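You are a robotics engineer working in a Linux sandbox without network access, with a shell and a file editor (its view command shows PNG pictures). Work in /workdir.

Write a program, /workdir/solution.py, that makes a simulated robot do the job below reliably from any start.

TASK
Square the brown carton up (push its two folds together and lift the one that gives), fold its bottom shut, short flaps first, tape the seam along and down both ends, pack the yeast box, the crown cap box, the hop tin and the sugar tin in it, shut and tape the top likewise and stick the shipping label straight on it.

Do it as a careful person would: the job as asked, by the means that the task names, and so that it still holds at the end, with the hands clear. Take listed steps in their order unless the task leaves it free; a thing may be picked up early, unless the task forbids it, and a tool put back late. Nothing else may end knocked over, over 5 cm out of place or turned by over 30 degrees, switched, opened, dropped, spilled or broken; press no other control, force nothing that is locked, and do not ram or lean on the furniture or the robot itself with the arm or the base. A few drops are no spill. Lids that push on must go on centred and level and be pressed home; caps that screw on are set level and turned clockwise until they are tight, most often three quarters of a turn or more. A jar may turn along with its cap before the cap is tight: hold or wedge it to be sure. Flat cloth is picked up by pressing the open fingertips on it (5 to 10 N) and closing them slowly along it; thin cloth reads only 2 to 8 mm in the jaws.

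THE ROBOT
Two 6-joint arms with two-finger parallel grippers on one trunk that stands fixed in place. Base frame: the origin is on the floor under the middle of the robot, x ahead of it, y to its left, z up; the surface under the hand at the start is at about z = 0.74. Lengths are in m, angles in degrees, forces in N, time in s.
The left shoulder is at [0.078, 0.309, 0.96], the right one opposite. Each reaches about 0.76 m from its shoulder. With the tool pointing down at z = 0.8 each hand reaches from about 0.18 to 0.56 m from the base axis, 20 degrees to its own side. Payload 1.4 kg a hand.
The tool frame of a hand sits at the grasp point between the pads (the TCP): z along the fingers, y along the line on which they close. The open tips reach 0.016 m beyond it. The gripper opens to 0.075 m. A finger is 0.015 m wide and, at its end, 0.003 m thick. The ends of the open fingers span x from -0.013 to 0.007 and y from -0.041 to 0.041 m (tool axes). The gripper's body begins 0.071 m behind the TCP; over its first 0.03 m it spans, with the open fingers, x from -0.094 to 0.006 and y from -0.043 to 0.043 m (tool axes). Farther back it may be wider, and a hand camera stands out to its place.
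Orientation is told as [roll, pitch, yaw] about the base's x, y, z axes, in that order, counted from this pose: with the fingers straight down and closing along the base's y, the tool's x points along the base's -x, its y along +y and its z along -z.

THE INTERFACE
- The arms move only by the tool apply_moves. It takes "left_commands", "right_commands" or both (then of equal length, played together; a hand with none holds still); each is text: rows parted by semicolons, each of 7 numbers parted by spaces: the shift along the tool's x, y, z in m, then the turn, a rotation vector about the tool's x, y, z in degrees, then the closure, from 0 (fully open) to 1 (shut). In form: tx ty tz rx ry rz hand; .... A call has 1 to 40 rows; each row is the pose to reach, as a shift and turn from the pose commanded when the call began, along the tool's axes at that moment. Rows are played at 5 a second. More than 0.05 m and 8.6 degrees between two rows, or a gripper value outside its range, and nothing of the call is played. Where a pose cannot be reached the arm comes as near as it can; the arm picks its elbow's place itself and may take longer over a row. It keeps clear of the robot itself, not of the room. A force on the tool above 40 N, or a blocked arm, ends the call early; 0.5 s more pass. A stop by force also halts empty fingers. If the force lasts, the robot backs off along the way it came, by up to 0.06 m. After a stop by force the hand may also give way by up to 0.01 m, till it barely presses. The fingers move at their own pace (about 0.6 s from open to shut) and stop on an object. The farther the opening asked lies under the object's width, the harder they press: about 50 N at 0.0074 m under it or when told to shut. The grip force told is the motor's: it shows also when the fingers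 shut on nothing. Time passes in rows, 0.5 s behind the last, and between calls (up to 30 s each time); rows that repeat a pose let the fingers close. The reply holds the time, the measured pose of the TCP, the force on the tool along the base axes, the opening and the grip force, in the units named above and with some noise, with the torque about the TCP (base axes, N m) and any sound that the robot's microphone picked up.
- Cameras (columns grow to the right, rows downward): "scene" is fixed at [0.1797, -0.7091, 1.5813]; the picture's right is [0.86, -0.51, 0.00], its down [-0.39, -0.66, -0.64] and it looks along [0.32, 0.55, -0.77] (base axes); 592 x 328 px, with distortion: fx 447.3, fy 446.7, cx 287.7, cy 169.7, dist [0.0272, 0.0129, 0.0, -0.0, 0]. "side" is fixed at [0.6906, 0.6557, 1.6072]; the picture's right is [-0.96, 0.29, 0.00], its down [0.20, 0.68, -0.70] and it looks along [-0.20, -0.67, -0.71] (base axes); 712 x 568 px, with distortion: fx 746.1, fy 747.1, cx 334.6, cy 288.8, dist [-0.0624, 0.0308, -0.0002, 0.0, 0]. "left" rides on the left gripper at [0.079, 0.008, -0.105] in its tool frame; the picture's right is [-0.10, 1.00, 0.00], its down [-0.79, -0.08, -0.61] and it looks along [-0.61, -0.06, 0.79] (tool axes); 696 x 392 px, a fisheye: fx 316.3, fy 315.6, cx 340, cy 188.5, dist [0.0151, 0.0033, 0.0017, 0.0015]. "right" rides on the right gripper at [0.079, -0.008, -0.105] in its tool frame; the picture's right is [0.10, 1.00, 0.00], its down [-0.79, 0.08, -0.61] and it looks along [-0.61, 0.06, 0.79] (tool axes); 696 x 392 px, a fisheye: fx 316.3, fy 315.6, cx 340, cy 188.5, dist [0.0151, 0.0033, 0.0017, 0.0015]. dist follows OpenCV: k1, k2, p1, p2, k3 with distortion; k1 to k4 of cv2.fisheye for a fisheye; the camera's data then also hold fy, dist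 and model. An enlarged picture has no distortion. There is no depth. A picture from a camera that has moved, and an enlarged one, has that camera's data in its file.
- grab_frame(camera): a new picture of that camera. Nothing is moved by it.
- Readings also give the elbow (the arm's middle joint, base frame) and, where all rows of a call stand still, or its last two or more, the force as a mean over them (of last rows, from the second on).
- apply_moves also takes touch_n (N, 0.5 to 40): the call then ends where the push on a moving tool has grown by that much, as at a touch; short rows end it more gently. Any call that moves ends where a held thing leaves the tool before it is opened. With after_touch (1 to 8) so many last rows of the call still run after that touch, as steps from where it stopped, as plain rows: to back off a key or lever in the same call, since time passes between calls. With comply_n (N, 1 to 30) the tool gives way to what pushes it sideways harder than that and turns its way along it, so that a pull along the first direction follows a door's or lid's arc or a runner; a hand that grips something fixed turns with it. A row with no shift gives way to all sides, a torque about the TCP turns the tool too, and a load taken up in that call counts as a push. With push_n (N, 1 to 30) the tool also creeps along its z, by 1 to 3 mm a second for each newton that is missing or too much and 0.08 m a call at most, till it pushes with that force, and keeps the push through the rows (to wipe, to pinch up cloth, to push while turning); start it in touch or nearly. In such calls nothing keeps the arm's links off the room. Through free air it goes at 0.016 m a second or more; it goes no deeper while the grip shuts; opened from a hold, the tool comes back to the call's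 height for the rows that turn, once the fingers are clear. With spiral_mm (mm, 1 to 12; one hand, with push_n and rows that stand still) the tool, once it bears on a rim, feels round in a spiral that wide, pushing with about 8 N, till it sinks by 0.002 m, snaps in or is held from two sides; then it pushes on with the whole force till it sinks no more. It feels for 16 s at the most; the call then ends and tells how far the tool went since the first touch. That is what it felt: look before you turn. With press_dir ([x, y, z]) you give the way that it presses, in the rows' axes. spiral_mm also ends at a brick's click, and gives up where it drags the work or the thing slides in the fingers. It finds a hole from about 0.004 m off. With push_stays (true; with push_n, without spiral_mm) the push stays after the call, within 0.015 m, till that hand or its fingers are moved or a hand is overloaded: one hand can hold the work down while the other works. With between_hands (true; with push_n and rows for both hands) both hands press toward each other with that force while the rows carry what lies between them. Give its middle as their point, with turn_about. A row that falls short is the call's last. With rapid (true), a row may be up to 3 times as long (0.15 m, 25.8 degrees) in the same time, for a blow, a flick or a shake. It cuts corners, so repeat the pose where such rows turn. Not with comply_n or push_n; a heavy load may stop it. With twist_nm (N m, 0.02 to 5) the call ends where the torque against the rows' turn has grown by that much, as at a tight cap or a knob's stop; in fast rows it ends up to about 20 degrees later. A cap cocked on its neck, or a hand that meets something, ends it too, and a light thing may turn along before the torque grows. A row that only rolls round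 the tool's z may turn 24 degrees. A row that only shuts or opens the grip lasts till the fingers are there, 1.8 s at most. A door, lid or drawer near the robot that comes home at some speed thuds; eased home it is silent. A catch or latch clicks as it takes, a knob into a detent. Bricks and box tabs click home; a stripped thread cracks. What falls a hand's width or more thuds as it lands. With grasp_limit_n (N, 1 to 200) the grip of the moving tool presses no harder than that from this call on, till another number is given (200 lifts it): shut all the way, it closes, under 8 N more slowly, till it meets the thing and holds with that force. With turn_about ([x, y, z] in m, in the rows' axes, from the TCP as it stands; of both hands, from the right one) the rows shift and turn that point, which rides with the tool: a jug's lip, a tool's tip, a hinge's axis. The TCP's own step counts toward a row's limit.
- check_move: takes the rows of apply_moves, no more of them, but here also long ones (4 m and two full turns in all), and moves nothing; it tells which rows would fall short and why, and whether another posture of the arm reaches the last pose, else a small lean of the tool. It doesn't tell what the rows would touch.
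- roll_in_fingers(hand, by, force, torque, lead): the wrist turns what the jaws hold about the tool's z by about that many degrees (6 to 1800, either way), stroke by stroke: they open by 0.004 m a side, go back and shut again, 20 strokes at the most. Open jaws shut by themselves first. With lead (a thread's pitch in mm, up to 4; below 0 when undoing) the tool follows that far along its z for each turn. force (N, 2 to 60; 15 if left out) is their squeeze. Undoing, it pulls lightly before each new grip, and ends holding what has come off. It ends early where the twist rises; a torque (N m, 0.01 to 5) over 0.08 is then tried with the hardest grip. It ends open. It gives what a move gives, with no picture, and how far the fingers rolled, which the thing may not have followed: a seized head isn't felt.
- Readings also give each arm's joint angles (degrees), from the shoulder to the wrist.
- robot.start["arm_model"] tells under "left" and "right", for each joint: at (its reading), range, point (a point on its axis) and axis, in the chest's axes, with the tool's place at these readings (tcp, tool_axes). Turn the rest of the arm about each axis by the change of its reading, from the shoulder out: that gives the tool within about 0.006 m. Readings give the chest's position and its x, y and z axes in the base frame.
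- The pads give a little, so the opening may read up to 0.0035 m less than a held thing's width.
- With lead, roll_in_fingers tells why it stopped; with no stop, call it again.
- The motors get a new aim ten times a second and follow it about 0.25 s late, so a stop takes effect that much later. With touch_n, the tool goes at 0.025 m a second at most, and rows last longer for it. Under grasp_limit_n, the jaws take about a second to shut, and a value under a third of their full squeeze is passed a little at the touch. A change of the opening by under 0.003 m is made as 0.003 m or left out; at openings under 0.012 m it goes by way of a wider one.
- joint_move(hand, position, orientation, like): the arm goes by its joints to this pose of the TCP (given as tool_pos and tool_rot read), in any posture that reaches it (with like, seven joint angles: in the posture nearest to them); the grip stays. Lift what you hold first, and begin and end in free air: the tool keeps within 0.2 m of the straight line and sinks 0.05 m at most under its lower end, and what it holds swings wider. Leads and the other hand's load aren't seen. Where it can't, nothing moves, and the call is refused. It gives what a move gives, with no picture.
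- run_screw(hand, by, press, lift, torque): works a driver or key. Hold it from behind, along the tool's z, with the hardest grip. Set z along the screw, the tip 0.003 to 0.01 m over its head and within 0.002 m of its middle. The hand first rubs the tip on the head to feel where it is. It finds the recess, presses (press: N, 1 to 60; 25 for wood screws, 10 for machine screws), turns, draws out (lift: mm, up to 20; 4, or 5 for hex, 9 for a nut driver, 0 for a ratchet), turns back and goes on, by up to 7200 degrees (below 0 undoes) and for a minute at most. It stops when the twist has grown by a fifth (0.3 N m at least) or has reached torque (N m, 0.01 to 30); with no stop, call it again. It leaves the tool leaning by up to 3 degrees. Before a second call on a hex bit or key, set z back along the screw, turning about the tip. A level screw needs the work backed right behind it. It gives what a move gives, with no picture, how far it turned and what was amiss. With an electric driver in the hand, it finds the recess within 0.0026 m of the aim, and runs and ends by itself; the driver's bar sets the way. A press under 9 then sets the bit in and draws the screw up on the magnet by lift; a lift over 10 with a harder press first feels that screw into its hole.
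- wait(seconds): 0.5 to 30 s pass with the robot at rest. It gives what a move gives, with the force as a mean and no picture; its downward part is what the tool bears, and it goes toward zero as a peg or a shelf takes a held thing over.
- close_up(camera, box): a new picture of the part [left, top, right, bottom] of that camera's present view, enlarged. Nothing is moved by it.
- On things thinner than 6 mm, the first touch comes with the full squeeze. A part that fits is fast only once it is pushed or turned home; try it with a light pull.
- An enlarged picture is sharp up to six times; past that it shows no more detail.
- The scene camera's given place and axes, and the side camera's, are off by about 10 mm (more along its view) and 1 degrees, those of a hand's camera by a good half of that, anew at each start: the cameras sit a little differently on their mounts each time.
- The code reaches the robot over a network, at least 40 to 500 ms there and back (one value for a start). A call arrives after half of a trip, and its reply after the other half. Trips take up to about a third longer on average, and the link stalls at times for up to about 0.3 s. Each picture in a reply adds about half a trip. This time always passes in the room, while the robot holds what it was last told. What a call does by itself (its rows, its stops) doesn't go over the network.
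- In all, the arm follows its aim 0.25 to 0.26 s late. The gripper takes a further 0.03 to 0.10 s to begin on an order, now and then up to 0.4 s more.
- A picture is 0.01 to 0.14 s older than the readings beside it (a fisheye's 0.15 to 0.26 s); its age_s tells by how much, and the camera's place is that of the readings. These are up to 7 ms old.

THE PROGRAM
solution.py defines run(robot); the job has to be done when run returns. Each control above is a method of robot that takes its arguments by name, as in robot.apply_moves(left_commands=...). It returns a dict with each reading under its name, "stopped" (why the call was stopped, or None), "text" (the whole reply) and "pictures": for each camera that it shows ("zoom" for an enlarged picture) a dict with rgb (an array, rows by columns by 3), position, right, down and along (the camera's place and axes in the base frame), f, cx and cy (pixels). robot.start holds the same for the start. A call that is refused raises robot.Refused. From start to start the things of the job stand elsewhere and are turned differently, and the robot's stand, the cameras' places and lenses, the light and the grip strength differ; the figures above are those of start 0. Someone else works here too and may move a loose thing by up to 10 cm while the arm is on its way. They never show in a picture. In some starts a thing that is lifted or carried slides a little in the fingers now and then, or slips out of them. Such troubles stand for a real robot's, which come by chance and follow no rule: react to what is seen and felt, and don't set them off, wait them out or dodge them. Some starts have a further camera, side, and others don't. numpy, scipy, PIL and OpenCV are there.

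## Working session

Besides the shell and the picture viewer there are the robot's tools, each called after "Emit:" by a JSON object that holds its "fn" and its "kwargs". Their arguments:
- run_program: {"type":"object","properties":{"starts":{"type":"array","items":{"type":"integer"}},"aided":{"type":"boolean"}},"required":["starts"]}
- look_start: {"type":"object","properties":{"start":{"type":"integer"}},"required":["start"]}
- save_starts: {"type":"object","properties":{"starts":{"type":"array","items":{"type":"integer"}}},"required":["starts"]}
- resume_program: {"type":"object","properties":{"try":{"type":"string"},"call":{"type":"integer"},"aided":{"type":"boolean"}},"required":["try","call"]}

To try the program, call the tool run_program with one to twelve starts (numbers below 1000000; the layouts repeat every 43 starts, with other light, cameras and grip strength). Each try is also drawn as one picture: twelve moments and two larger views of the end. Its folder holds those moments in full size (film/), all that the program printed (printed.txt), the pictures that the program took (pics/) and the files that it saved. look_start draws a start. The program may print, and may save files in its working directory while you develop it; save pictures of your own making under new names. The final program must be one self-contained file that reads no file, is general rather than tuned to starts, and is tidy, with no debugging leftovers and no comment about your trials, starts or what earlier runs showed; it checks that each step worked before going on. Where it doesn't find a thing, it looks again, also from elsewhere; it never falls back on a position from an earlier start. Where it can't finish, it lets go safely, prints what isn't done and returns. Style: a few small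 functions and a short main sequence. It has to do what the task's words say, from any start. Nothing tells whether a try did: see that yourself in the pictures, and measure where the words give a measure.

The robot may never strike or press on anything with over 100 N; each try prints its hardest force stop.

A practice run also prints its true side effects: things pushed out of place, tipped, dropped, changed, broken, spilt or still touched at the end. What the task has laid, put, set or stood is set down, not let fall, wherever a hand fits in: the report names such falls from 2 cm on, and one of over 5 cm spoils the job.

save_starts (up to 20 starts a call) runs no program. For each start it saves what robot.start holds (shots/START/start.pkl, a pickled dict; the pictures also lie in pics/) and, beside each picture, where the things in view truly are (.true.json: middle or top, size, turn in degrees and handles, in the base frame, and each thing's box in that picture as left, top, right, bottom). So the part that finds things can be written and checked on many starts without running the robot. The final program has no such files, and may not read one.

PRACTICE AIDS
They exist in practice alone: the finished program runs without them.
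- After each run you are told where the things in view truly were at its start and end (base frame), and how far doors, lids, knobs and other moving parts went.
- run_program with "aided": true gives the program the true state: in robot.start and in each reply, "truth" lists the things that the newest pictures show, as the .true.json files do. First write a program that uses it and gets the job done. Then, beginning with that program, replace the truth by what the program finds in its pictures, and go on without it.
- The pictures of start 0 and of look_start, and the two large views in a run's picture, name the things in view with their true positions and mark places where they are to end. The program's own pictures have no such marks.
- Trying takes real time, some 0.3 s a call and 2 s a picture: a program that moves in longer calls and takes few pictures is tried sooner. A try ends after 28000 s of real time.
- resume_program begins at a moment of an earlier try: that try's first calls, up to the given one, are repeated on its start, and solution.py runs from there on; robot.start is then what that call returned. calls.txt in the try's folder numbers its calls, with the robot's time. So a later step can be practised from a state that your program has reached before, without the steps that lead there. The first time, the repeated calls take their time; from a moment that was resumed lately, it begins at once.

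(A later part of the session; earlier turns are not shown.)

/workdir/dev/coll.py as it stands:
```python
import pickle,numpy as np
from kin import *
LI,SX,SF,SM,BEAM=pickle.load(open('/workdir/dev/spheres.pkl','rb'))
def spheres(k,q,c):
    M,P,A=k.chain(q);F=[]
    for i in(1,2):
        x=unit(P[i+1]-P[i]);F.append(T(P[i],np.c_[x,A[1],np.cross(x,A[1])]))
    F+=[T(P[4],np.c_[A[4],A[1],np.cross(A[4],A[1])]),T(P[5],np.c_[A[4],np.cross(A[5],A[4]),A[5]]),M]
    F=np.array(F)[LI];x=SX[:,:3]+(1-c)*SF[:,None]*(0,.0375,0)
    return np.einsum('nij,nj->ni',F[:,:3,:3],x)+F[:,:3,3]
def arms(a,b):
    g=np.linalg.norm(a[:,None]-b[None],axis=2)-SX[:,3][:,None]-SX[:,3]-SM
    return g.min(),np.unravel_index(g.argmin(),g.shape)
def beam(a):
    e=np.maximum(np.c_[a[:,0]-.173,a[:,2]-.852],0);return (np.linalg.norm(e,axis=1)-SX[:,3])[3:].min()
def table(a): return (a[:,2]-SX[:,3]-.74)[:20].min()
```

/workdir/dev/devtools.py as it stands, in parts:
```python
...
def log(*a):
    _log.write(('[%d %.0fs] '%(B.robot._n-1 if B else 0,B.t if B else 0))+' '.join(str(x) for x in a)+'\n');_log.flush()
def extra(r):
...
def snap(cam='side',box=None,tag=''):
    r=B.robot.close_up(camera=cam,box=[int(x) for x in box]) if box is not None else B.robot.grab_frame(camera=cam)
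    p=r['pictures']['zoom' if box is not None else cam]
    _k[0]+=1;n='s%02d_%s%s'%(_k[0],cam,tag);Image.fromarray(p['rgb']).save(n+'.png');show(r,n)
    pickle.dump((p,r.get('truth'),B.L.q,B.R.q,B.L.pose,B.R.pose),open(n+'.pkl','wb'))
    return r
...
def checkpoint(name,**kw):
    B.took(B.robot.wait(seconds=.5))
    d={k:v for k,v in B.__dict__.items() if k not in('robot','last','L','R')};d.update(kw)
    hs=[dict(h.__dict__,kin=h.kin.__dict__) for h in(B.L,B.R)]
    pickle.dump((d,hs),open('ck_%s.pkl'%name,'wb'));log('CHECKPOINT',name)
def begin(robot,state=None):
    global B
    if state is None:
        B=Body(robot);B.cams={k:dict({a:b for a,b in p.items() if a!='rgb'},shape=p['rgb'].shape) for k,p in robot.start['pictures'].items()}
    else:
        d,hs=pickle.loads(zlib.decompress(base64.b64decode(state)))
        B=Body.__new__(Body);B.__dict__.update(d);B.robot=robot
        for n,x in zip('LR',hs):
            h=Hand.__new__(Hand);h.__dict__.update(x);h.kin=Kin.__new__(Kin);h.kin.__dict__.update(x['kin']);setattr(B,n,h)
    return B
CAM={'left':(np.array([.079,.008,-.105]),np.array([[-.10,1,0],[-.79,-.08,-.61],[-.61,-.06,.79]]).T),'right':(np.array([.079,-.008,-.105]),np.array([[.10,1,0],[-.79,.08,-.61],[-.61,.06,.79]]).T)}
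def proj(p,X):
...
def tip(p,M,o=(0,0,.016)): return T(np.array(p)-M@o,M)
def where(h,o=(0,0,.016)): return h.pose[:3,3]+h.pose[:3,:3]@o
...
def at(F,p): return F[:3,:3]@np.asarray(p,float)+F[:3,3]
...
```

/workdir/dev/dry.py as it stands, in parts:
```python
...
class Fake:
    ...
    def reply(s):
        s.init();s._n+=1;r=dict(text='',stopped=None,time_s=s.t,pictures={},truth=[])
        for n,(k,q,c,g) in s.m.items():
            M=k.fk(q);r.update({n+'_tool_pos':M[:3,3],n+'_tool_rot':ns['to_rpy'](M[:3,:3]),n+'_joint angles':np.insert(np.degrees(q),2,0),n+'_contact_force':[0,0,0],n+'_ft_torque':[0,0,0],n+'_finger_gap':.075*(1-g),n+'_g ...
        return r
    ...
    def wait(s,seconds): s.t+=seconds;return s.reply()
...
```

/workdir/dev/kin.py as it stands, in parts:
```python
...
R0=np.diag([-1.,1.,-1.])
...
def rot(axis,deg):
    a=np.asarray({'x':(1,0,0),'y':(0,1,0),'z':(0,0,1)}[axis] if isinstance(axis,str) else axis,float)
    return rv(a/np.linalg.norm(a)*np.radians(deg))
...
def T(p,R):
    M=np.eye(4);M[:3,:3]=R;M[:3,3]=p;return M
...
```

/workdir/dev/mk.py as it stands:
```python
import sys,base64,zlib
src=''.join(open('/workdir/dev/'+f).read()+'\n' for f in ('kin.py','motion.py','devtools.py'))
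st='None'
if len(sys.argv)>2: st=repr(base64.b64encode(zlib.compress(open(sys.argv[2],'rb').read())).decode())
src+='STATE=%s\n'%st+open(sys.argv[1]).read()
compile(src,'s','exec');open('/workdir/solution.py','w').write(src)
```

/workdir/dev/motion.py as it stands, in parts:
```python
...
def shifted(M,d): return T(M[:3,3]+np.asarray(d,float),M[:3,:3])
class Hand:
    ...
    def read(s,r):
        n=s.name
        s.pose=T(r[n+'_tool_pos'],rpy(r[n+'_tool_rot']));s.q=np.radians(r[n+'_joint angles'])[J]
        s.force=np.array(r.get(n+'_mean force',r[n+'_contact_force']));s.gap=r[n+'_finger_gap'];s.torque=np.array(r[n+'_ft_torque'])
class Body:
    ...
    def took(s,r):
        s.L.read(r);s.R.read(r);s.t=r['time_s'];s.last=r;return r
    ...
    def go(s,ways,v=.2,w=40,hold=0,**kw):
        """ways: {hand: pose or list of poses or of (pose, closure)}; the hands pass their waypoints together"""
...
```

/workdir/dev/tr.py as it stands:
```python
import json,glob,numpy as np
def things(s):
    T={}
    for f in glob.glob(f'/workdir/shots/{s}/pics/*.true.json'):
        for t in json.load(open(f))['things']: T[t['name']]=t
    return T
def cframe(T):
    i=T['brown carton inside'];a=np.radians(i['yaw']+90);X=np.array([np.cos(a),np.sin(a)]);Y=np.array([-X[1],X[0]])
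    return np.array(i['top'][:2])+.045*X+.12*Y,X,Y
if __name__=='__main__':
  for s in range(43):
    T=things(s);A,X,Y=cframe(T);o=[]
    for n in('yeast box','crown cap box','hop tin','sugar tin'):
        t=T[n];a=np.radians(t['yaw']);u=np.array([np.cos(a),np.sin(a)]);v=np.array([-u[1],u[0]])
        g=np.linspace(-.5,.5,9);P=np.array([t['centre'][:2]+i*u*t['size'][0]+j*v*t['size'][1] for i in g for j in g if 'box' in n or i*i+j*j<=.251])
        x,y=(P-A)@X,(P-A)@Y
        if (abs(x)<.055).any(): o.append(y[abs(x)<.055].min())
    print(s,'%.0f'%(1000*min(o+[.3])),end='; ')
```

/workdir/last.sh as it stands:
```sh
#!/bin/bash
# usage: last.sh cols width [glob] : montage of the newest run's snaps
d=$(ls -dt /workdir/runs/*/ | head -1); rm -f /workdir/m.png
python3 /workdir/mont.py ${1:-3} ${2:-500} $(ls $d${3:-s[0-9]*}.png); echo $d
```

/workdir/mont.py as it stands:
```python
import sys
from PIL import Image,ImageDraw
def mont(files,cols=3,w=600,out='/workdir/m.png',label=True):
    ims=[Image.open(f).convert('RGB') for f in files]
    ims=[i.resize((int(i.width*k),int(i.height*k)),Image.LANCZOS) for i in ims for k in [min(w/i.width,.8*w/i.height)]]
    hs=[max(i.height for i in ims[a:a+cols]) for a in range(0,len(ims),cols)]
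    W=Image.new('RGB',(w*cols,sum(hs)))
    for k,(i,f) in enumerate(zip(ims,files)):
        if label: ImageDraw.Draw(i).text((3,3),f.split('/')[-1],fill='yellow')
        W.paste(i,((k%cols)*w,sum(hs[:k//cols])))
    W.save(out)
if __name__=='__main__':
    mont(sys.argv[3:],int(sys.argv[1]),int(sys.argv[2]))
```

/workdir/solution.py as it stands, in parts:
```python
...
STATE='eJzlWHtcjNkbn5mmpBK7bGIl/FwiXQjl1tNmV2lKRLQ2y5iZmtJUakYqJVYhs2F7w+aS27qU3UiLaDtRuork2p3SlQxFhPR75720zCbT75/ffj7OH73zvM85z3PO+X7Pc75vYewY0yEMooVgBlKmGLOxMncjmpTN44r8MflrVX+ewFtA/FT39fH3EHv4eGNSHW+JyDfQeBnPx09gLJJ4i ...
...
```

View /workdir/m.png

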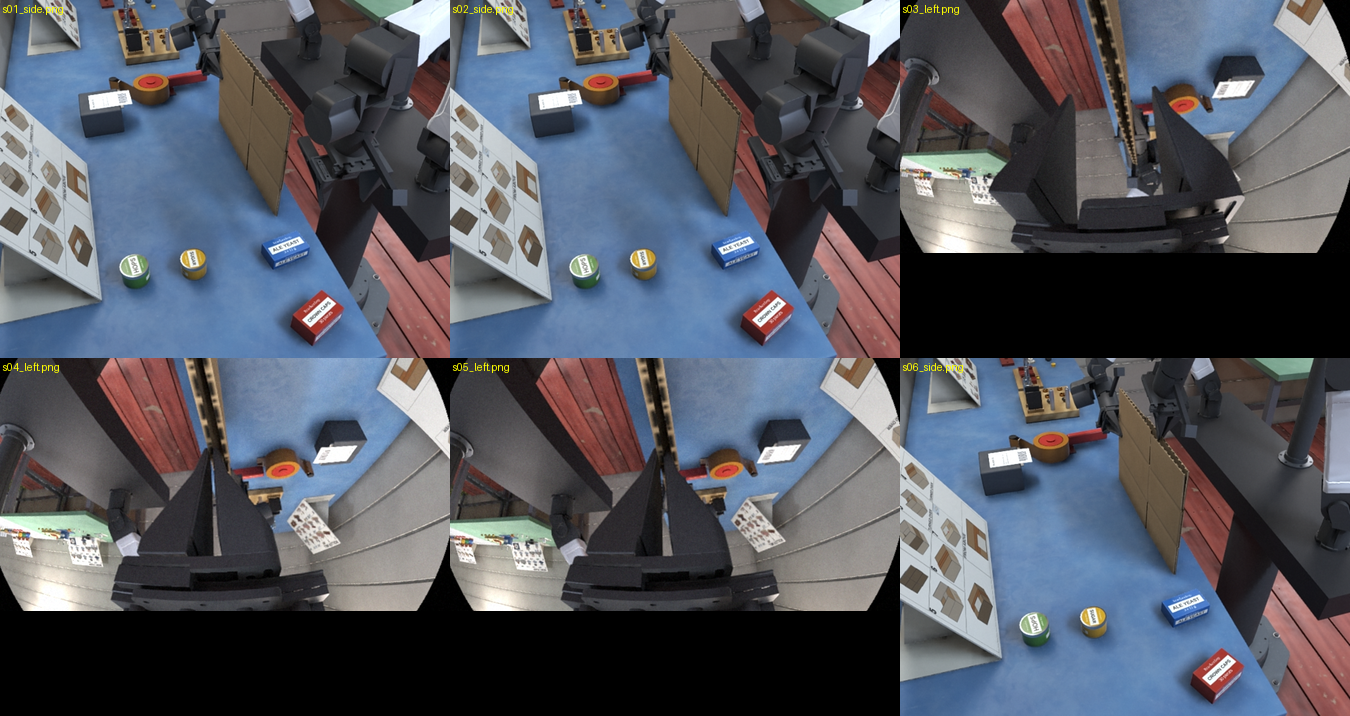

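```bash
cd /workdir/dev
cat > e9.py <<'E'
def strip(h,G,z0):
    """G: pose with the tips at the top edge"""
    for dz in np.arange(z0,.012,.002):
        B.go({h:[(None,.7),(shifted(G,(0,0,dz)),.7),(None,.7),(None,1)]},v=.08,hold=2)
        log('strip',round(dz,4),where(h),h.gap)
        if h.gap<.006: break
def sink(h):
    B.go({h:(None,.9)},hold=2)
    B.go({h:shifted(h.cmd,(0,0,-.04))},v=.04,hold=1);snap(h.name)
    B.go({h:(None,1)},grasp_limit_n=200,hold=2)
def run(robot):
    B=begin(robot,STATE);L,R=B.L,B.R;S=B.S
    sink(L)
    G=tip(at(S,(-.1355,-.15,.012)),rot('x',25)@rot('z',-90)@R0)
    B.go({R:[(None,.5),(None,.5),shifted(R.cmd,(0,-.07,.02)),shifted(G,(0,-.2,.03)),shifted(G,(0,0,.025))]});snap('right')
    strip(R,G,-.006);sink(R);snap('side')
    checkpoint('a')
    L0,R0_=L.cmd.copy(),R.cmd.copy();a0=0
    def d(a): return .085*np.array((np.sin(np.radians(a)),1-np.cos(np.radians(a)),0))
    for a1 in(20,45,70,90,110):
        A=np.arange(a0+5,a1+1,5);a0=a1
        B.go({L:[shifted(L0,-d(a)+(a*.0002,0,0)) for a in A],R:[shifted(R0_,d(a)+(a*.0002,0,0)) for a in A]},v=.08,hold=2);snap('side')
    checkpoint('b')
    B.go({L:(None,0),R:(None,0)},hold=4);snap('side')
E
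python3 mk.py e9.py ../runs/028_start12/ck_b.pkl; python3 dry.py 12
```

```text
Traceback (most recent call last):
  File "/workdir/dev/dry.py", line 49, in <module>
    f=Fake();ns['run'](f);print('dry ok: %d calls, %.0f s'%(f._n-1,f.t))
             ~~~~~~~~~^^^
  File "sol", line 193, in run
AttributeError: 'Body' object has no attribute 'S'
```

```bash
cd /workdir/dev; sed -i "s/    B.took(B.robot.wait(seconds=.5))/    B.took(B.robot.wait(seconds=.5));B.__dict__.update(kw)/" devtools.py; sed -i "s/S=B.S/S=T((.36,.075,.74+.1355),rot('y',90))/" e9.py; python3 mk.py e9.py ../runs/028_start12/ck_b.pkl; python3 dry.py 12
```

```text
call 5 right SHORT 0.032692692894829574 9 15 [-16.  15.  78.  88.  66.  72.] [ 0.372 -0.282  1.056]
call 22 right SHORT 0.009393814270965419 4 6 [ 28.  44.  52.  72.  68. 118.] [0.474 0.032 0.979]
call 22 NEAR {'arms': (-0.001, 4, (9, 5))}
call 25 right SHORT 0.0093938142709655 1 5 [ 28.  44.  52.  72.  68. 118.] [0.474 0.032 0.979]
call 25 NEAR {'arms': (-0.001, 1, (9, 5))}
dry ok: 26 calls, 27 s
```

```bash
cd /workdir/dev; python3 - <<'E'
s=open('e9.py').read()
s=s.replace("def sink(h):","def sink(h,dy):").replace("B.go({h:shifted(h.cmd,(0,0,-.04))},v=.04,hold=1)","B.go({h:[shifted(h.cmd,(0,0,-.025)),shifted(h.cmd,(0,dy,-.04))]},v=.05,hold=1)")
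s=s.replace("sink(L)","sink(L,.06)").replace("sink(R)","sink(R,-.06)").replace("shifted(G,(0,-.2,.03)),","tip(at(S,(-.15,-.33,.012)),rot('x',45)@rot('z',-90)@R0),").replace("rot('x',25)","rot('x',30)")
open('e9.py','w').write(s)
E
python3 mk.py e9.py ../runs/028_start12/ck_b.pkl; python3 dry.py 12
```

```text
call 5 right SHORT 0.016622768119850646 7 12 [-20.  19.  89.  88.  48.  62.] [ 0.372 -0.266  1.037]
dry ok: 26 calls, 29 s
```

```bash
cd /workdir/dev; python3 - <<'E'
s=open('e9.py').read()
a=s.index("    B.go({R:[(None,.5)");b=s.index("\n",a)
s=s[:a]+"    B.go({R:[(None,.5),(None,.5),tip(at(S,(-.11,-.27,.008)),rot('x',45)@rot('z',-90)@R0),shifted(G,(0,0,-.006))]},v=.12);snap('right')"+s[b:]
open('e9.py','w').write(s)
E
python3 mk.py e9.py ../runs/028_start12/ck_b.pkl; python3 dry.py 12
```

```text
dry ok: 26 calls, 29 s
```

Emit:
{"fn": "resume_program", "kwargs": {"try": "028_start12", "call": 38, "aided": true}}

```text
start 12: the program ran to its end; ended at 119 s after 34 calls; force stops 0; side effects: kit carton left bottom is still touched; kit carton right bottom is still touched; kit carton back bottom is still touched; picture: runs/029_start12/film.png
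truly, at the start (base frame, m): brown carton middle [0.48, 0.075, 0.742], turned -90.0 degrees; yeast box middle [0.378, 0.305, 0.755], turned -171.0 degrees; brown carton inside top [0.435, 0.075, 0.828], turned -90.0 degrees; crown cap box middle [0.385, 0.469, 0.76], turned -155.0 degrees; hop tin middle [0.682, 0.282, 0.76], turned -85.0 degrees; sugar tin middle [0.568, 0.294, 0.759], turned 86.0 degrees; shipping label middle [0.665, -0.28, 0.815], turned -90.0 degrees; brown carton back bottom flap middle [0.386, -0.095, 0.752], turned to 0.0 degrees (shut 90.0, open 0.0); brown carton right bottom flap middle [0.39, -0.13, 0.745], turned to -0.0 degrees (shut 90.0, open 0.0); brown carton front bottom flap middle [0.386, 0.075, 0.742], turned to 0.0 degrees (shut 90.0, open 0.0); brown carton left bottom flap middle [0.39, 0.11, 0.749], turned to 0.0 degrees (shut 90.0, open 0.0); brown carton back wall middle [0.48, -0.095, 0.752], turned to 178.0 degrees (shut 90.0, open 0.0); brown carton left wall middle [0.48, 0.11, 0.749], turned to 2.0 degrees (shut 90.0, open 0.0); brown carton right wall middle [0.48, -0.13, 0.745], turned to 2.0 degrees (shut 90.0, open 0.0); brown carton back top flap middle [0.574, -0.095, 0.752], turned to 0.0 degrees (shut 90.0, open 0.0); brown carton left top flap middle [0.57, 0.11, 0.749], turned to 0.0 degrees (shut 90.0, open 0.0)
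truly, at the end (base frame, m): brown carton middle [0.332, 0.048, 0.876], turned -49.0 degrees; yeast box middle [0.378, 0.305, 0.755], turned -171.0 degrees; brown carton inside top [0.401, 0.108, 0.911], turned -49.0 degrees; crown cap box middle [0.385, 0.469, 0.76], turned -155.0 degrees; hop tin middle [0.682, 0.282, 0.76], turned -85.0 degrees; sugar tin middle [0.568, 0.294, 0.759], turned 86.0 degrees; shipping label middle [0.665, -0.28, 0.815], turned -90.0 degrees; brown carton front bottom flap middle [0.333, 0.049, 0.97], turned to -12.1 degrees (shut 90.0, open 0.0); brown carton back bottom flap middle [0.463, -0.063, 0.968], turned to -7.1 degrees (shut 90.0, open 0.0); brown carton right bottom flap middle [0.481, -0.094, 0.965], turned to 7.1 degrees (shut 90.0, open 0.0); brown carton left bottom flap middle [0.315, 0.08, 0.965], turned to 12.1 degrees (shut 90.0, open 0.0); brown carton back wall middle [0.452, -0.073, 0.875], turned to 178.0 degrees (shut 90.0, open 0.0); brown carton left wall middle [0.314, 0.079, 0.876], turned to 2.0 degrees (shut 90.0, open 0.0); brown carton right wall middle [0.47, -0.104, 0.876], turned to 2.0 degrees (shut 90.0, open 0.0); brown carton front top flap middle [0.324, 0.042, 0.783], turned to 0.1 degrees (shut 90.0, open 0.0); brown carton left top flap middle [0.307, 0.073, 0.786], turned to -0.2 degrees (shut 90.0, open 0.0)
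truly, parts that move: brown carton back bottom flap turns from 90 (shut) to 0 (open) degrees: 0 at the start, -9.4 to 3 on the way, -7.1 at the end; brown carton right bottom flap turns from 90 (shut) to 0 (open) degrees: -0 at the start, -2.4 to 9.4 on the way, 7.1 at the end; brown carton front bottom flap turns from 90 (shut) to 0 (open) degrees: 0 at the start, -17.2 to 0.4 on the way, -12.1 at the end; brown carton left bottom flap turns from 90 (shut) to 0 (open) degrees: 0 at the start, -0.1 to 17.2 on the way, 12.1 at the end; brown carton back wall turns from 90 (shut) to 0 (open) degrees: 178 at the start, 178 to 178 on the way, 178 at the end; brown carton left wall turns from 90 (shut) to 0 (open) degrees: 2 at the start, 1.9 to 2 on the way, 2 at the end; brown carton right wall turns from 90 (shut) to 0 (open) degrees: 2 at the start, 2 to 2 on the way, 2 at the end; brown carton back top flap turns from 90 (shut) to 0 (open) degrees: 0 at the start, -0.1 to 0 on the way, 0 at the end
```

```bash
cd /workdir; d=$(./last.sh 5 300); grep -v 'play [12] ' $d/log.txt | cut -c1-250
```

```text
[1 63s] play 3  l [0.362 0.061 1.018] err [-1. -1. -8.] 0.1deg F [ 1.4 -0.9  1.2] gap 0.012 q [ 35  18  75  72  70 -53]
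[2 66s] play 11  l [0.367 0.073 1.009] err [  5. -50.  23.] 12.9deg F [-0.5 -8.   6.7] gap 0.0138 q [ 28  10  90  60  59 -61]
[3 66s]    s01_left brown carton [0.358, 0.085, 0.877] y-90.0 t91; bw 178.0; lw 2.0; rw 2.0
[4 68s] play 3 {'grasp_limit_n': 200} l [0.366 0.073 1.009] err [  3. -49.  23.] 13.0deg F [-1.  -9.1  7.4] gap 0.012 q [ 28   9  91  59  58 -60]
[5 72s] play 12  r [ 0.372 -0.083  1.02 ] err [-1.  0.  1.] 0.5deg F [4.2 0.7 2. ] gap 0.0378 q [ 17   9  97  65  61 110]
[6 72s]    s02_right brown carton [0.366, 0.094, 0.877] y-92.0 t93; bw 178.0; fbf -5.4; ftf -3.8; lbf 5.8; lw 1.9; rw 2.0
[7 74s] play 6  r [ 0.372 -0.084  1.019] err [ 0. -1.  0.] 1.0deg F [-1.3  0.2 -0.4] gap 0.0102 q [ 17   9  97  65  61 110]
[7 74s] strip -0.006 [ 0.372 -0.075  1.005] 0.0102
[8 77s] play 6  r [ 0.373 -0.083  1.021] err [ 1. -1.  0.] 1.2deg F [-1.4  0.4  0.4] gap 0.0099 q [ 17   9  96  66  61 111]
[8 77s] strip -0.004 [ 0.373 -0.075  1.007] 0.0099
[9 79s] play 6  r [ 0.373 -0.083  1.022] err [ 1.  0. -1.] 1.1deg F [-0.5  0.7 -0.1] gap 0.0099 q [ 17   9  96  66  61 110]
[9 79s] strip -0.002 [ 0.373 -0.075  1.009] 0.0099
[10 81s] play 6  r [ 0.373 -0.083  1.024] err [ 1. -1. -1.] 1.1deg F [-0.7  0.7 -0.1] gap 0.0099 q [ 17   9  95  66  61 111]
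[10 81s] strip 0.0 [ 0.373 -0.075  1.011] 0.0099
[11 84s] play 6  r [ 0.373 -0.083  1.025] err [ 0.  0. -2.] 1.0deg F [ 0.6  0.9 -0.2] gap 0.0099 q [ 17   9  95  67  61 110]
[11 84s] strip 0.002 [ 0.373 -0.075  1.011] 0.0099
[12 86s] play 6  r [ 0.373 -0.083  1.027] err [ 0. -1. -3.] 1.2deg F [-2.6  0.4 -1. ] gap 0.0099 q [ 17   9  94  67  61 110]
[12 86s] strip 0.004 [ 0.373 -0.075  1.013] 0.0099
[13 89s] play 6  r [ 0.373 -0.083  1.03 ] err [ 1. -1. -1.] 1.0deg F [ 1.   1.1 -0.1] gap 0.0096 q [ 17   9  94  68  61 110]
[13 89s] strip 0.006 [ 0.373 -0.075  1.016] 0.0096
[14 91s] play 6  r [ 0.372 -0.083  1.03 ] err [ 0. -1. -3.] 1.1deg F [-2.   0.4 -0.6] gap 0.0096 q [ 17   9  93  68  61 110]
[14 91s] strip 0.008 [ 0.372 -0.075  1.016] 0.0096
[15 93s] play 6  r [ 0.372 -0.083  1.032] err [ 0.  0. -3.] 0.9deg F [-1.8  0.3 -0.4] gap 0.0093 q [ 17   9  93  68  62 110]
[15 93s] strip 0.01 [ 0.372 -0.075  1.019] 0.0093
[16 95s] play 3  r [ 0.372 -0.083  1.032] err [ 0. -1. -3.] 1.0deg F [0.9 0.8 0.2] gap 0.0099 q [ 17   9  93  68  61 110]
[17 98s] play 11  r [ 0.371 -0.107  1.027] err [-2. 35. 32.] 11.0deg F [ 0.5 12.4  4.8] gap 0.0099 q [  9   8 101  63  50 100]
[18 98s]    s03_right bbf 2.9; brown carton [0.371, 0.095, 0.877] y-92.0 t92; bw 178.0; fbf -5.9; ftf -1.4; lbf 6.2; lw 1.9; rbf -2.4; rw 2.0
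[19 101s] play 3 {'grasp_limit_n': 200} r [ 0.371 -0.107  1.027] err [-2. 35. 32.] 10.9deg F [-0.5 11.7  3.8] gap 0.0093 q [  9   8 101  63  50 100]
[20 101s]    s04_side bbf 3.0; brown carton [0.371, 0.095, 0.877] y-92.0 t92; bw 178.0; fbf -5.9; ftf -1.4; lbf 6.2; lw 1.9; rbf -2.4; rw 2.0
[21 102s] CHECKPOINT a
[22 104s] play 6  l [0.365 0.081 1.008] err [ 28. -36.  22.] 12.5deg F [ 5.5 -7.   7. ] gap 0.0108 q [ 29   5  96  54  63 -56] r [ 0.389 -0.107  1.026] err [-17.  31.  31.] 10.4deg F [-7.8  6.7  2.6] gap 0.0093 q [ 9 14 93 68 50 99]
[23 104s]    s05_side bbf -2.4; brown carton [0.37, 0.095, 0.876] y-89.0 t91; bw 178.0; fbf -8.7; lbf 8.8; lw 1.9; rbf 2.7; rw 2.0
[24 107s] play 7  l [0.359 0.077 1.008] err [ 48. -20.  22.] 13.4deg F [ 8.1 -0.4  5.6] gap 0.0105 q [ 33   2 100  50  70 -52] r [ 0.409 -0.103  1.025] err [-33.  15.  30.] 9.8deg F [-11.6  -2.1   4.5] gap 0.009 q [10 22 82 76 52 99]
[25 107s]    s06_side bbf -7.3; brown carton [0.37, 0.095, 0.876] y-86.0 t91; bw 178.0; fbf -12.6; lbf 12.7; lw 1.9; rbf 7.4; rw 2.0
[26 110s] play 7  l [0.354 0.074 1.008] err [57.  8. 22.] 15.2deg F [5.3 9.4 2.6] gap 0.0105 q [ 37   2  99  50  79 -46] r [ 0.42  -0.095  1.024] err [-47.  -8.  29.] 8.5deg F [-11.4 -10.7   9.5] gap 0.0096 q [ 12  27  73  82  56 100]
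[27 110s]    s07_side bbf -8.5; brown carton [0.368, 0.095, 0.876] y-83.0 t92; bw 178.0; fbf -14.6; lbf 14.6; lw 1.9; rbf 8.6; rw 2.0
[28 112s] play 6  l [0.357 0.072 1.009] err [61. 34. 23.] 17.5deg F [ 6.3 14.8  5.9] gap 0.0105 q [ 40   5  95  53  85 -43] r [ 0.43  -0.089  1.023] err [-46. -31.  27.] 7.4deg F [-11.4 -16.4  11.3] gap 0.0108 q [ 14  30  66  84  61 102]
[29 112s]    s08_side bbf -9.3; brown carton [0.369, 0.095, 0.876] y-81.0 t93; bw 178.0; fbf -16.2; lbf 16.1; lw 1.9; rbf 9.3; rw 2.0
[30 115s] play 6  l [0.364 0.07  1.01 ] err [59. 62. 24.] 19.8deg F [ 5.3 20.6  8. ] gap 0.0105 q [ 42  10  88  59  90 -41] r [ 0.438 -0.084  1.02 ] err [-36. -55.  25.] 7.7deg F [ -7.9 -22.3  15.1] gap 0.012 q [ 16  31  64  84  66 104]
[31 115s]    s09_side bbf -9.4; brown carton [0.374, 0.096, 0.876] y-81.0 t95; bw 178.0; fbf -17.2; lbf 17.2; lw 1.9; rbf 9.4; rtf -3.7; rw 2.0
[32 116s] CHECKPOINT b
[33 119s] play 5  l [0.331 0.031 0.999] err [26. 23. 13.] 9.5deg F [1.4 7.8 7.8] gap 0.075 q [ 46  12  88  59  82 -40] r [ 0.469 -0.043  1.007] err [ -5. -15.  11.] 2.4deg F [-2.5 -7.2  5.8] gap 0.075 q [ 19  34  64  72  63 110]
[34 119s]    s10_side bbf -7.1; brown carton [0.332, 0.048, 0.876] y-49.0 t96; bw 178.0; fbf -12.1; lbf 12.1; lw 2.0; rbf 7.1; rw 2.0
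```

View /workdir/m.png

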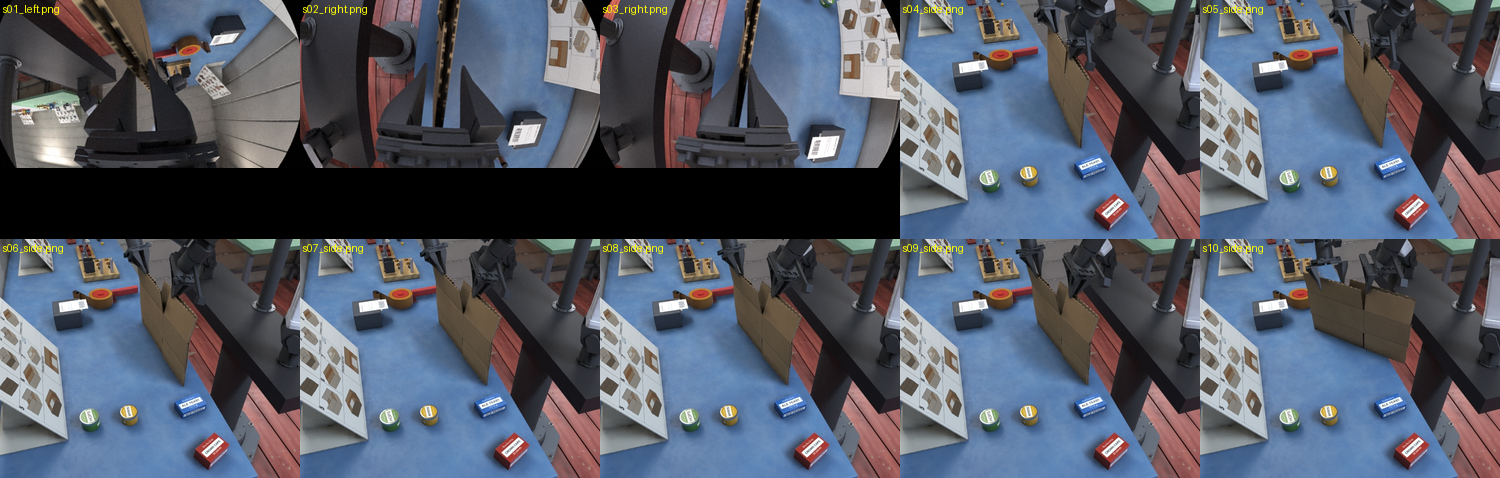

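```bash
cd /workdir/dev; python3 - <<'E'
s=open('devtools.py').read()
s=s.replace("setattr(B,n,h)\n","setattr(B,n,h)\n        old=[h.pose[:3,3] for h in(B.L,B.R)];B.took(robot.start if 'left_tool_pos' in robot.start and robot.start['time_s'] else robot.wait(seconds=.5));log('RESUMED',*[x for h,o in zip((B.L,B.R),old) for x in((h.pose[:3,3]-o)*1000,h.gap)])\n")
open('devtools.py','w').write(s)
E
cat > e9.py <<'E'
def strip(h,G,z0,out,dy):
    """G: pose with the tips at the top edge"""
    for dz in np.arange(z0,.02,.002):
        B.go({h:[(None,.7),(shifted(G,(0,0,dz)),.7),(None,.7),(None,1)]},v=.08,hold=2)
        log('strip',round(dz,4),where(h),h.gap)
        if h.gap>.006: continue
        if h.gap<.001: return
        P=h.cmd.copy()
        B.go({h:[shifted(P,(out*.005,0,0)),(shifted(P,(out*.011,0,0)),.825)]},v=.03,hold=1);log(where(h))
        B.go({h:[shifted(P,(out*.013,0,-.02)),shifted(P,(out*.005,dy,-.04))]},v=.05,hold=1);snap(h.name)
        B.go({h:[(shifted(h.cmd,(-out*.005,0,0)),1)]},hold=2)
        if h.gap<.006: return 1
def run(robot):
    B=begin(robot,STATE);L,R=B.L,B.R;S=T((.36,.075,.74+.1355),rot('y',90))
    G=tip(at(S,(-.1355,-.02,.002)),rot('x',-25)@rot('z',-90)@R0)
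    B.go({L:[(shifted(G,(0,.08,.025)),.3),shifted(G,(0,0,.02))]})
    if not strip(L,G,-.006,-1,.06): return
    G=tip(at(S,(-.1355,-.15,.012)),rot('x',30)@rot('z',-90)@R0)
    B.go({R:[(None,.5),(None,.5),tip(at(S,(-.11,-.27,.008)),rot('x',45)@rot('z',-90)@R0),shifted(G,(0,0,-.006))]},v=.12)
    if not strip(R,G,-.002,1,-.06): return
    snap('side')
    checkpoint('a')
    L0,R0_=L.cmd.copy(),R.cmd.copy();a0=0
    def d(a): return .085*np.array((np.sin(np.radians(a)),1-np.cos(np.radians(a)),0))
    for a1 in(20,45,70,90,110):
        A=np.arange(a0+5,a1+1,5);a0=a1
        B.go({L:[shifted(L0,-d(a)+(a*.0002,0,0)) for a in A],R:[shifted(R0_,d(a)+(a*.0002,0,0)) for a in A]},v=.08,hold=2);snap('side')
    checkpoint('b')
    B.go({L:(None,0),R:(None,0)},hold=4);snap('side')
E
python3 mk.py e9.py ../runs/028_start12/ck_a.pkl; sed -i "s/.075\*(1-g),n+'_grip/max(.003,.075*(1-g)),n+'_grip/" dry.py; python3 dry.py 12
```

```text
dry ok: 28 calls, 34 s
```

Emit:
{"fn": "resume_program", "kwargs": {"try": "028_start12", "call": 7, "aided": true}}

```text
start 12: the program ran to its end; ended at 19 s after 2 calls; force stops 0; side effects: none; picture: runs/030_start12/film.png
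truly, at the start (base frame, m): brown carton middle [0.48, 0.075, 0.742], turned -90.0 degrees; yeast box middle [0.378, 0.305, 0.755], turned -171.0 degrees; brown carton inside top [0.435, 0.075, 0.828], turned -90.0 degrees; crown cap box middle [0.385, 0.469, 0.76], turned -155.0 degrees; hop tin middle [0.682, 0.282, 0.76], turned -85.0 degrees; sugar tin middle [0.568, 0.294, 0.759], turned 86.0 degrees; shipping label middle [0.665, -0.28, 0.815], turned -90.0 degrees; brown carton back bottom flap middle [0.386, -0.095, 0.752], turned to 0.0 degrees (shut 90.0, open 0.0); brown carton right bottom flap middle [0.39, -0.13, 0.745], turned to -0.0 degrees (shut 90.0, open 0.0); brown carton front bottom flap middle [0.386, 0.075, 0.742], turned to 0.0 degrees (shut 90.0, open 0.0); brown carton left bottom flap middle [0.39, 0.11, 0.749], turned to 0.0 degrees (shut 90.0, open 0.0); brown carton back wall middle [0.48, -0.095, 0.752], turned to 178.0 degrees (shut 90.0, open 0.0); brown carton left wall middle [0.48, 0.11, 0.749], turned to 2.0 degrees (shut 90.0, open 0.0); brown carton right wall middle [0.48, -0.13, 0.745], turned to 2.0 degrees (shut 90.0, open 0.0); brown carton back top flap middle [0.574, -0.095, 0.752], turned to 0.0 degrees (shut 90.0, open 0.0); brown carton left top flap middle [0.57, 0.11, 0.749], turned to 0.0 degrees (shut 90.0, open 0.0)
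truly, at the end (base frame, m): brown carton middle [0.428, 0.107, 0.742], turned -89.0 degrees; yeast box middle [0.378, 0.305, 0.755], turned -171.0 degrees; brown carton inside top [0.384, 0.106, 0.828], turned -89.0 degrees; crown cap box middle [0.385, 0.469, 0.76], turned -155.0 degrees; hop tin middle [0.682, 0.282, 0.76], turned -85.0 degrees; sugar tin middle [0.568, 0.294, 0.759], turned 86.0 degrees; shipping label middle [0.665, -0.28, 0.815], turned -90.0 degrees; brown carton back wall middle [0.432, -0.063, 0.752], turned to 178.0 degrees (shut 90.0, open 0.0); brown carton right wall middle [0.433, -0.099, 0.745], turned to 2.0 degrees (shut 90.0, open 0.0); brown carton back top flap middle [0.526, -0.061, 0.752], turned to 0.0 degrees (shut 90.0, open 0.0); brown carton right top flap middle [0.523, -0.096, 0.745], turned to -0.0 degrees (shut 90.0, open 0.0); brown carton back bottom flap middle [0.338, -0.065, 0.752], turned to 0.0 degrees (shut 90.0, open 0.0); brown carton right bottom flap middle [0.343, -0.1, 0.745], turned to -0.0 degrees (shut 90.0, open 0.0); brown carton front top flap middle [0.522, 0.109, 0.742], turned to 0.0 degrees (shut 90.0, open 0.0); red tape gun middle [0.499, -0.398, 0.769], turned 5.0 degrees; brown carton front bottom flap middle [0.335, 0.105, 0.742], turned to 0.1 degrees (shut 90.0, open 0.0)
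truly, parts that move: brown carton back bottom flap turns from 90 (shut) to 0 (open) degrees: 0 at the start, 0 to 0 on the way, 0 at the end; brown carton right bottom flap turns from 90 (shut) to 0 (open) degrees: -0 at the start, -0 to -0 on the way, -0 at the end; brown carton front bottom flap turns from 90 (shut) to 0 (open) degrees: 0 at the start, 0 to 0.1 on the way, 0.1 at the end; brown carton left bottom flap turns from 90 (shut) to 0 (open) degrees: 0 at the start, 0 to 0 on the way, 0 at the end; brown carton back wall turns from 90 (shut) to 0 (open) degrees: 178 at the start, 178 to 178 on the way, 178 at the end; brown carton left wall turns from 90 (shut) to 0 (open) degrees: 2 at the start, 2 to 2 on the way, 2 at the end; brown carton right wall turns from 90 (shut) to 0 (open) degrees: 2 at the start, 2 to 2 on the way, 2 at the end; brown carton back top flap turns from 90 (shut) to 0 (open) degrees: 0 at the start, 0 to 0 on the way, 0 at the end
```

```bash
cd /workdir; d=$(./last.sh 5 300); grep -v 'play 6  [lr][^r]*deg F[^r]*$' $d/log.txt | cut -c1-250
```

```text
[0 13s] RESUMED [  81.5 -138.9 -194.3] 0.0747 [  39.8  -13.6 -132.2] 0.0378
[1 16s] play 10  l [ 0.443 -0.077  0.848] err [  80. -139. -198.] 0.5deg F [-9.6  8.1 -1.1] gap 0.0528 q [ 42  57  51  55  72 -45]
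[2 19s] play 7  l [ 0.442 -0.078  0.82 ] err [  79. -140. -200.] 0.1deg F [ 2.5 -1.9  0.8] gap 0.0 q [ 42  58  54  50  72 -45]
[2 19s] strip -0.006 [ 0.441 -0.085  0.806] 0.0ls: cannot access '/workdir/runs/030_start12/s[0-9]*.png': No such file or directory
Traceback (most recent call last):
AttributeError: '_idat' object has no attribute 'fileno'

During handling of the above exception, another exception occurred:

Traceback (most recent call last):
  File "/workdir/mont.py", line 13, in <module>
    mont(sys.argv[3:],int(sys.argv[1]),int(sys.argv[2]))
    ~~~~^^^^^^^^^^^^^^^^^^^^^^^^^^^^^^^^^^^^^^^^^^^^^^^^
  File "/workdir/mont.py", line 11, in mont
    W.save(out)
    ~~~~~~^^^^^
ValueError: cannot write empty image
```

View /workdir/m.png

```text
The path /workdir/m.png does not exist. Please provide a valid path.
```

```bash
cd /workdir/dev; grep -n wait ../runs/028_start12/calls.txt | sed -n '1,3p;10,14p'; python3 - <<'E'
s=open('devtools.py').read()
s=s.replace("B.robot._n-1 if B else 0","B.robot._n-1+getattr(B,'base',0) if B else 0")
s=s.replace("d.update(kw)\n","d.update(kw);d['base']=B.robot._n-1+getattr(B,'base',0)\n")
open('devtools.py','w').write(s)
E
sed -i 's/B=begin(robot,STATE);L,R=B.L,B.R;S=/B=begin(robot,STATE);B.base=22;L,R=B.L,B.R;S=/' e9.py; python3 mk.py e9.py ../runs/028_start12/ck_a.pkl
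```

```text
6:6 9.3 s wait
15:15 23.4 s wait
22:22 37.0 s wait
51:51 80.9 s wait
53:53 82.6 s wait
58:58 88.5 s wait
```

Emit:
{"fn": "resume_program", "kwargs": {"try": "028_start12", "call": 22, "aided": true}}

```text
start 12: the program ran to its end; ended at 102 s after 37 calls; force stops 0; side effects: kit carton back bottom is still touched; picture: runs/031_start12/film.png
truly, at the start (base frame, m): brown carton middle [0.48, 0.075, 0.742], turned -90.0 degrees; yeast box middle [0.378, 0.305, 0.755], turned -171.0 degrees; brown carton inside top [0.435, 0.075, 0.828], turned -90.0 degrees; crown cap box middle [0.385, 0.469, 0.76], turned -155.0 degrees; hop tin middle [0.682, 0.282, 0.76], turned -85.0 degrees; sugar tin middle [0.568, 0.294, 0.759], turned 86.0 degrees; shipping label middle [0.665, -0.28, 0.815], turned -90.0 degrees; brown carton back bottom flap middle [0.386, -0.095, 0.752], turned to 0.0 degrees (shut 90.0, open 0.0); brown carton right bottom flap middle [0.39, -0.13, 0.745], turned to -0.0 degrees (shut 90.0, open 0.0); brown carton front bottom flap middle [0.386, 0.075, 0.742], turned to 0.0 degrees (shut 90.0, open 0.0); brown carton left bottom flap middle [0.39, 0.11, 0.749], turned to 0.0 degrees (shut 90.0, open 0.0); brown carton back wall middle [0.48, -0.095, 0.752], turned to 178.0 degrees (shut 90.0, open 0.0); brown carton left wall middle [0.48, 0.11, 0.749], turned to 2.0 degrees (shut 90.0, open 0.0); brown carton right wall middle [0.48, -0.13, 0.745], turned to 2.0 degrees (shut 90.0, open 0.0); brown carton back top flap middle [0.574, -0.095, 0.752], turned to 0.0 degrees (shut 90.0, open 0.0); brown carton left top flap middle [0.57, 0.11, 0.749], turned to 0.0 degrees (shut 90.0, open 0.0)
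truly, at the end (base frame, m): brown carton middle [0.271, 0.033, 0.873], turned -83.0 degrees; yeast box middle [0.378, 0.305, 0.755], turned -171.0 degrees; brown carton inside top [0.356, 0.044, 0.919], turned -83.0 degrees; crown cap box middle [0.385, 0.469, 0.76], turned -155.0 degrees; hop tin middle [0.682, 0.282, 0.76], turned -85.0 degrees; sugar tin middle [0.568, 0.294, 0.759], turned 86.0 degrees; shipping label middle [0.665, -0.28, 0.815], turned -90.0 degrees; brown carton front bottom flap middle [0.269, 0.033, 0.967], turned to 0.0 degrees (shut 90.0, open 0.0); brown carton back bottom flap middle [0.439, -0.003, 0.97], turned to -0.4 degrees (shut 90.0, open 0.0); brown carton right bottom flap middle [0.369, -0.105, 0.965], turned to 1.2 degrees (shut 90.0, open 0.0); brown carton left bottom flap middle [0.34, 0.137, 0.965], turned to -1.4 degrees (shut 90.0, open 0.0); brown carton back wall middle [0.441, -0.003, 0.876], turned to 109.5 degrees (shut 90.0, open 0.0); brown carton right wall middle [0.371, -0.106, 0.875], turned to 70.5 degrees (shut 90.0, open 0.0); brown carton left wall middle [0.342, 0.136, 0.875], turned to 70.5 degrees (shut 90.0, open 0.0); brown carton front top flap middle [0.273, 0.033, 0.779], turned to -0.3 degrees (shut 90.0, open 0.0); brown carton back top flap middle [0.443, -0.002, 0.783], turned to -0.2 degrees (shut 90.0, open 0.0)
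truly, parts that move: brown carton back bottom flap turns from 90 (shut) to 0 (open) degrees: 0 at the start, -2.4 to 1.1 on the way, -0.4 at the end; brown carton right bottom flap turns from 90 (shut) to 0 (open) degrees: -0 at the start, -7.9 to 1.2 on the way, 1.2 at the end; brown carton front bottom flap turns from 90 (shut) to 0 (open) degrees: 0 at the start, -6.3 to 2 on the way, 0 at the end; brown carton left bottom flap turns from 90 (shut) to 0 (open) degrees: 0 at the start, -5.4 to 0.6 on the way, -1.4 at the end; brown carton back wall turns from 90 (shut) to 0 (open) degrees: 178 at the start, 78.3 to 178 on the way, 109.5 at the end; brown carton left wall turns from 90 (shut) to 0 (open) degrees: 2 at the start, 1.9 to 101.7 on the way, 70.5 at the end; brown carton right wall turns from 90 (shut) to 0 (open) degrees: 2 at the start, 2 to 101.7 on the way, 70.5 at the end; brown carton back top flap turns from 90 (shut) to 0 (open) degrees: 0 at the start, -0.2 to 4.7 on the way, -0.2 at the end
```

```bash
cd /workdir; d=$(./last.sh 5 300); grep -v 'play 6  [lr][^F]*F[^F]*$' $d/log.txt | cut -c1-250
```

```text
[0 37s] RESUMED [-0.1 -0.1  0.2] 0.0747 [-0.1 -0.1  0. ] 0.0078
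[23 40s] play 10  l [0.359 0.063 1.047] err [-3.  1.  1.] 0.4deg F [-6.5  3.4 -5.5] gap 0.0528 q [ 34  19  67  79  69 -53]
[24 42s] play 7  l [0.361 0.061 1.019] err [-1. -1. -1.] 0.9deg F [ 3.4 -1.7  2. ] gap 0.0108 q [ 35  18  74  73  69 -52]
[24 42s] strip -0.006 [0.361 0.054 1.004] 0.0108
[25 45s] strip -0.004 [0.362 0.054 1.005] 0.0108
[26 47s] strip -0.002 [0.362 0.055 1.007] 0.0105
[27 50s] strip 0.0 [0.362 0.055 1.011] 0.0102
[28 52s] strip 0.002 [0.362 0.055 1.014] 0.0021
[29 53s] play 3  l [0.353 0.062 1.027] err [ 1.  0. -1.] 0.2deg F [ 2.8 -0.4  1.1] gap 0.0132 q [ 35  16  75  73  70 -52]
[29 53s] [0.353 0.055 1.012]
[30 56s] play 11  l [0.355 0.116 0.989] err [-2. -6.  1.] 1.2deg F [ 3.7 -2.9  2.6] gap 0.0132 q [ 27  10  91  67  67 -61]
[31 56s]    s01_left brown carton [0.358, 0.083, 0.877] y-90.0 t91; bw 178.0; fbf -1.6; lbf -5.4; lw 2.0; rw 2.0
[32 58s] play 3  l [0.359 0.116 0.989] err [-3. -6.  1.] 1.1deg F [-3.1 -0.8 -0.2] gap 0.0027 q [ 27  10  91  67  67 -61]
[33 61s] play 12  r [ 0.371 -0.084  1.02 ] err [-1. -1.  1.] 0.7deg F [-1.9 -0.6 -0.5] gap 0.0378 q [ 17   9  97  64  61 109]
[34 64s] strip -0.002 [ 0.37  -0.075  1.009] 0.0102
[35 66s] strip 0.0 [ 0.371 -0.075  1.011] 0.0102
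[36 69s] strip 0.002 [ 0.372 -0.075  1.013] 0.0102
[37 71s] strip 0.004 [ 0.372 -0.075  1.014] 0.0102
[38 74s] strip 0.006 [ 0.371 -0.075  1.015] 0.0102
[39 76s] strip 0.008 [ 0.372 -0.075  1.018] 0.0099
[40 78s] strip 0.01 [ 0.372 -0.076  1.019] 0.0024
[41 80s] play 3  r [ 0.381 -0.083  1.035] err [-2.  0.  0.] 0.4deg F [-2.3 -0.4 -0.8] gap 0.0135 q [ 17  11  90  70  61 109]
[41 80s] [ 0.381 -0.075  1.021]
[42 83s] play 11  r [ 0.38  -0.132  1.013] err [ 2. 11. 17.] 4.4deg F [2.5 2.5 4.7] gap 0.0135 q [  7   9 100  66  56  98]
[43 83s]    s02_right bbf -2.4; brown carton [0.361, 0.084, 0.877] y-91.0 t90; bw 176.3; fbf -1.9; lbf -2.8; lw 3.7; rbf -5.3; rw 3.7
[44 84s] play 3  r [ 0.375 -0.132  1.013] err [ 2. 10. 18.] 4.4deg F [3. 4. 6.] gap 0.0027 q [  7   8 101  65  56  99]
[45 84s]    s03_side brown carton [0.361, 0.084, 0.877] y-90.0 t90; bw 177.1; fbf -1.6; lbf -4.0; lw 2.9; rbf -7.8; rw 2.9
[46 86s] CHECKPOINT a
[47 88s] play 6  l [0.343 0.113 0.99 ] err [ 5. -4.  2.] 1.8deg F [ 4.8 -1.4  3.2] gap 0.0027 q [ 29   6  96  64  68 -57] r [ 0.393 -0.13   1.012] err [-12.   8.  17.] 4.5deg F [-6.4 -0.4  3.3] gap 0.0027 q [ 7 14 94 70 56 98]
[48 88s]    s04_side brown carton [0.343, 0.081, 0.877] y-88.0 t92; bw 169.2; fbf -4.1; lbf -1.4; lw 10.8; rbf -5.3; rw 10.8
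[49 91s] play 7  l [0.316 0.099 0.994] err [4. 1. 6.] 2.6deg F [2.8 2.2 3.9] gap 0.0027 q [ 34   2  99  62  69 -51] r [ 0.423 -0.118  1.01 ] err [-19.  -1.  15.] 4.8deg F [-5.8 -6.1  4. ] gap 0.003 q [ 8 22 83 73 56 99]
[50 91s]    s05_side brown carton [0.314, 0.067, 0.882] y-87.0 t95; bw 150.5; fbf -6.3; lbf -1.4; lw 29.5; rbf -1.3; rw 29.5
[51 93s] play 7  l [0.294 0.068 0.994] err [-3.  1.  5.] 2.3deg F [-1.4  3.2  1.4] gap 0.0027 q [ 40   3  99  61  71 -44] r [ 0.455 -0.086  1.012] err [-12.   0.  17.] 4.1deg F [-5.2 -4.1  2.1] gap 0.0027 q [ 12  29  73  72  57 104]
[52 93s]    s06_side brown carton [0.292, 0.036, 0.881] y-87.0 t92; bw 120.4; fbf -2.5; lbf -1.4; lw 59.6; rbf -1.1; rw 59.6
[53 96s] play 6  l [0.295 0.038 0.991] err [0. 1. 3.] 1.8deg F [-2.2  4.  -1.6] gap 0.0027 q [ 44   7  95  59  72 -41] r [ 0.471 -0.056  1.014] err [-5.  2. 19.] 3.9deg F [-6.2 -4.1  0.9] gap 0.0027 q [ 16  33  67  71  57 108]
[54 96s]    s07_side brown carton [0.295, 0.006, 0.877] y-88.0 t90; btf 4.7; bw 98.3; lbf -1.4; lw 81.7; rbf -1.1; rw 81.7
[55 98s] play 6  l [0.305 0.008 0.99 ] err [0. 0. 2.] 1.6deg F [-2.6  4.8 -1.3] gap 0.0027 q [ 46  13  88  59  73 -39] r [ 0.475 -0.027  1.015] err [ 0.  2. 20.] 4.1deg F [-3.5 -3.6  2. ] gap 0.0027 q [ 19  34  64  68  58 112]
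[56 98s]    s08_side brown carton [0.305, -0.024, 0.876] y-88.0 t90; btf 2.2; bw 78.3; lbf -1.4; lw 101.7; rw 101.7
[57 100s] CHECKPOINT b
[58 102s] play 5  l [0.303 0.008 0.99 ] err [-1.  0.  2.] 0.7deg F [-1.4  2.2 -0.6] gap 0.075 q [ 47  13  88  60  73 -40] r [ 0.476 -0.027  1.019] err [0. 0. 0.] 0.0deg F [-0.1 -0.4  0.6] gap 0.075 q [ 19  34  64  68  58 112] right hand out of reach,
[59 102s]    s09_side brown carton [0.271, 0.033, 0.873] y-83.0 t89; bw 109.5; lbf -1.4; lw 70.5; rbf 1.2; rw 70.5
```

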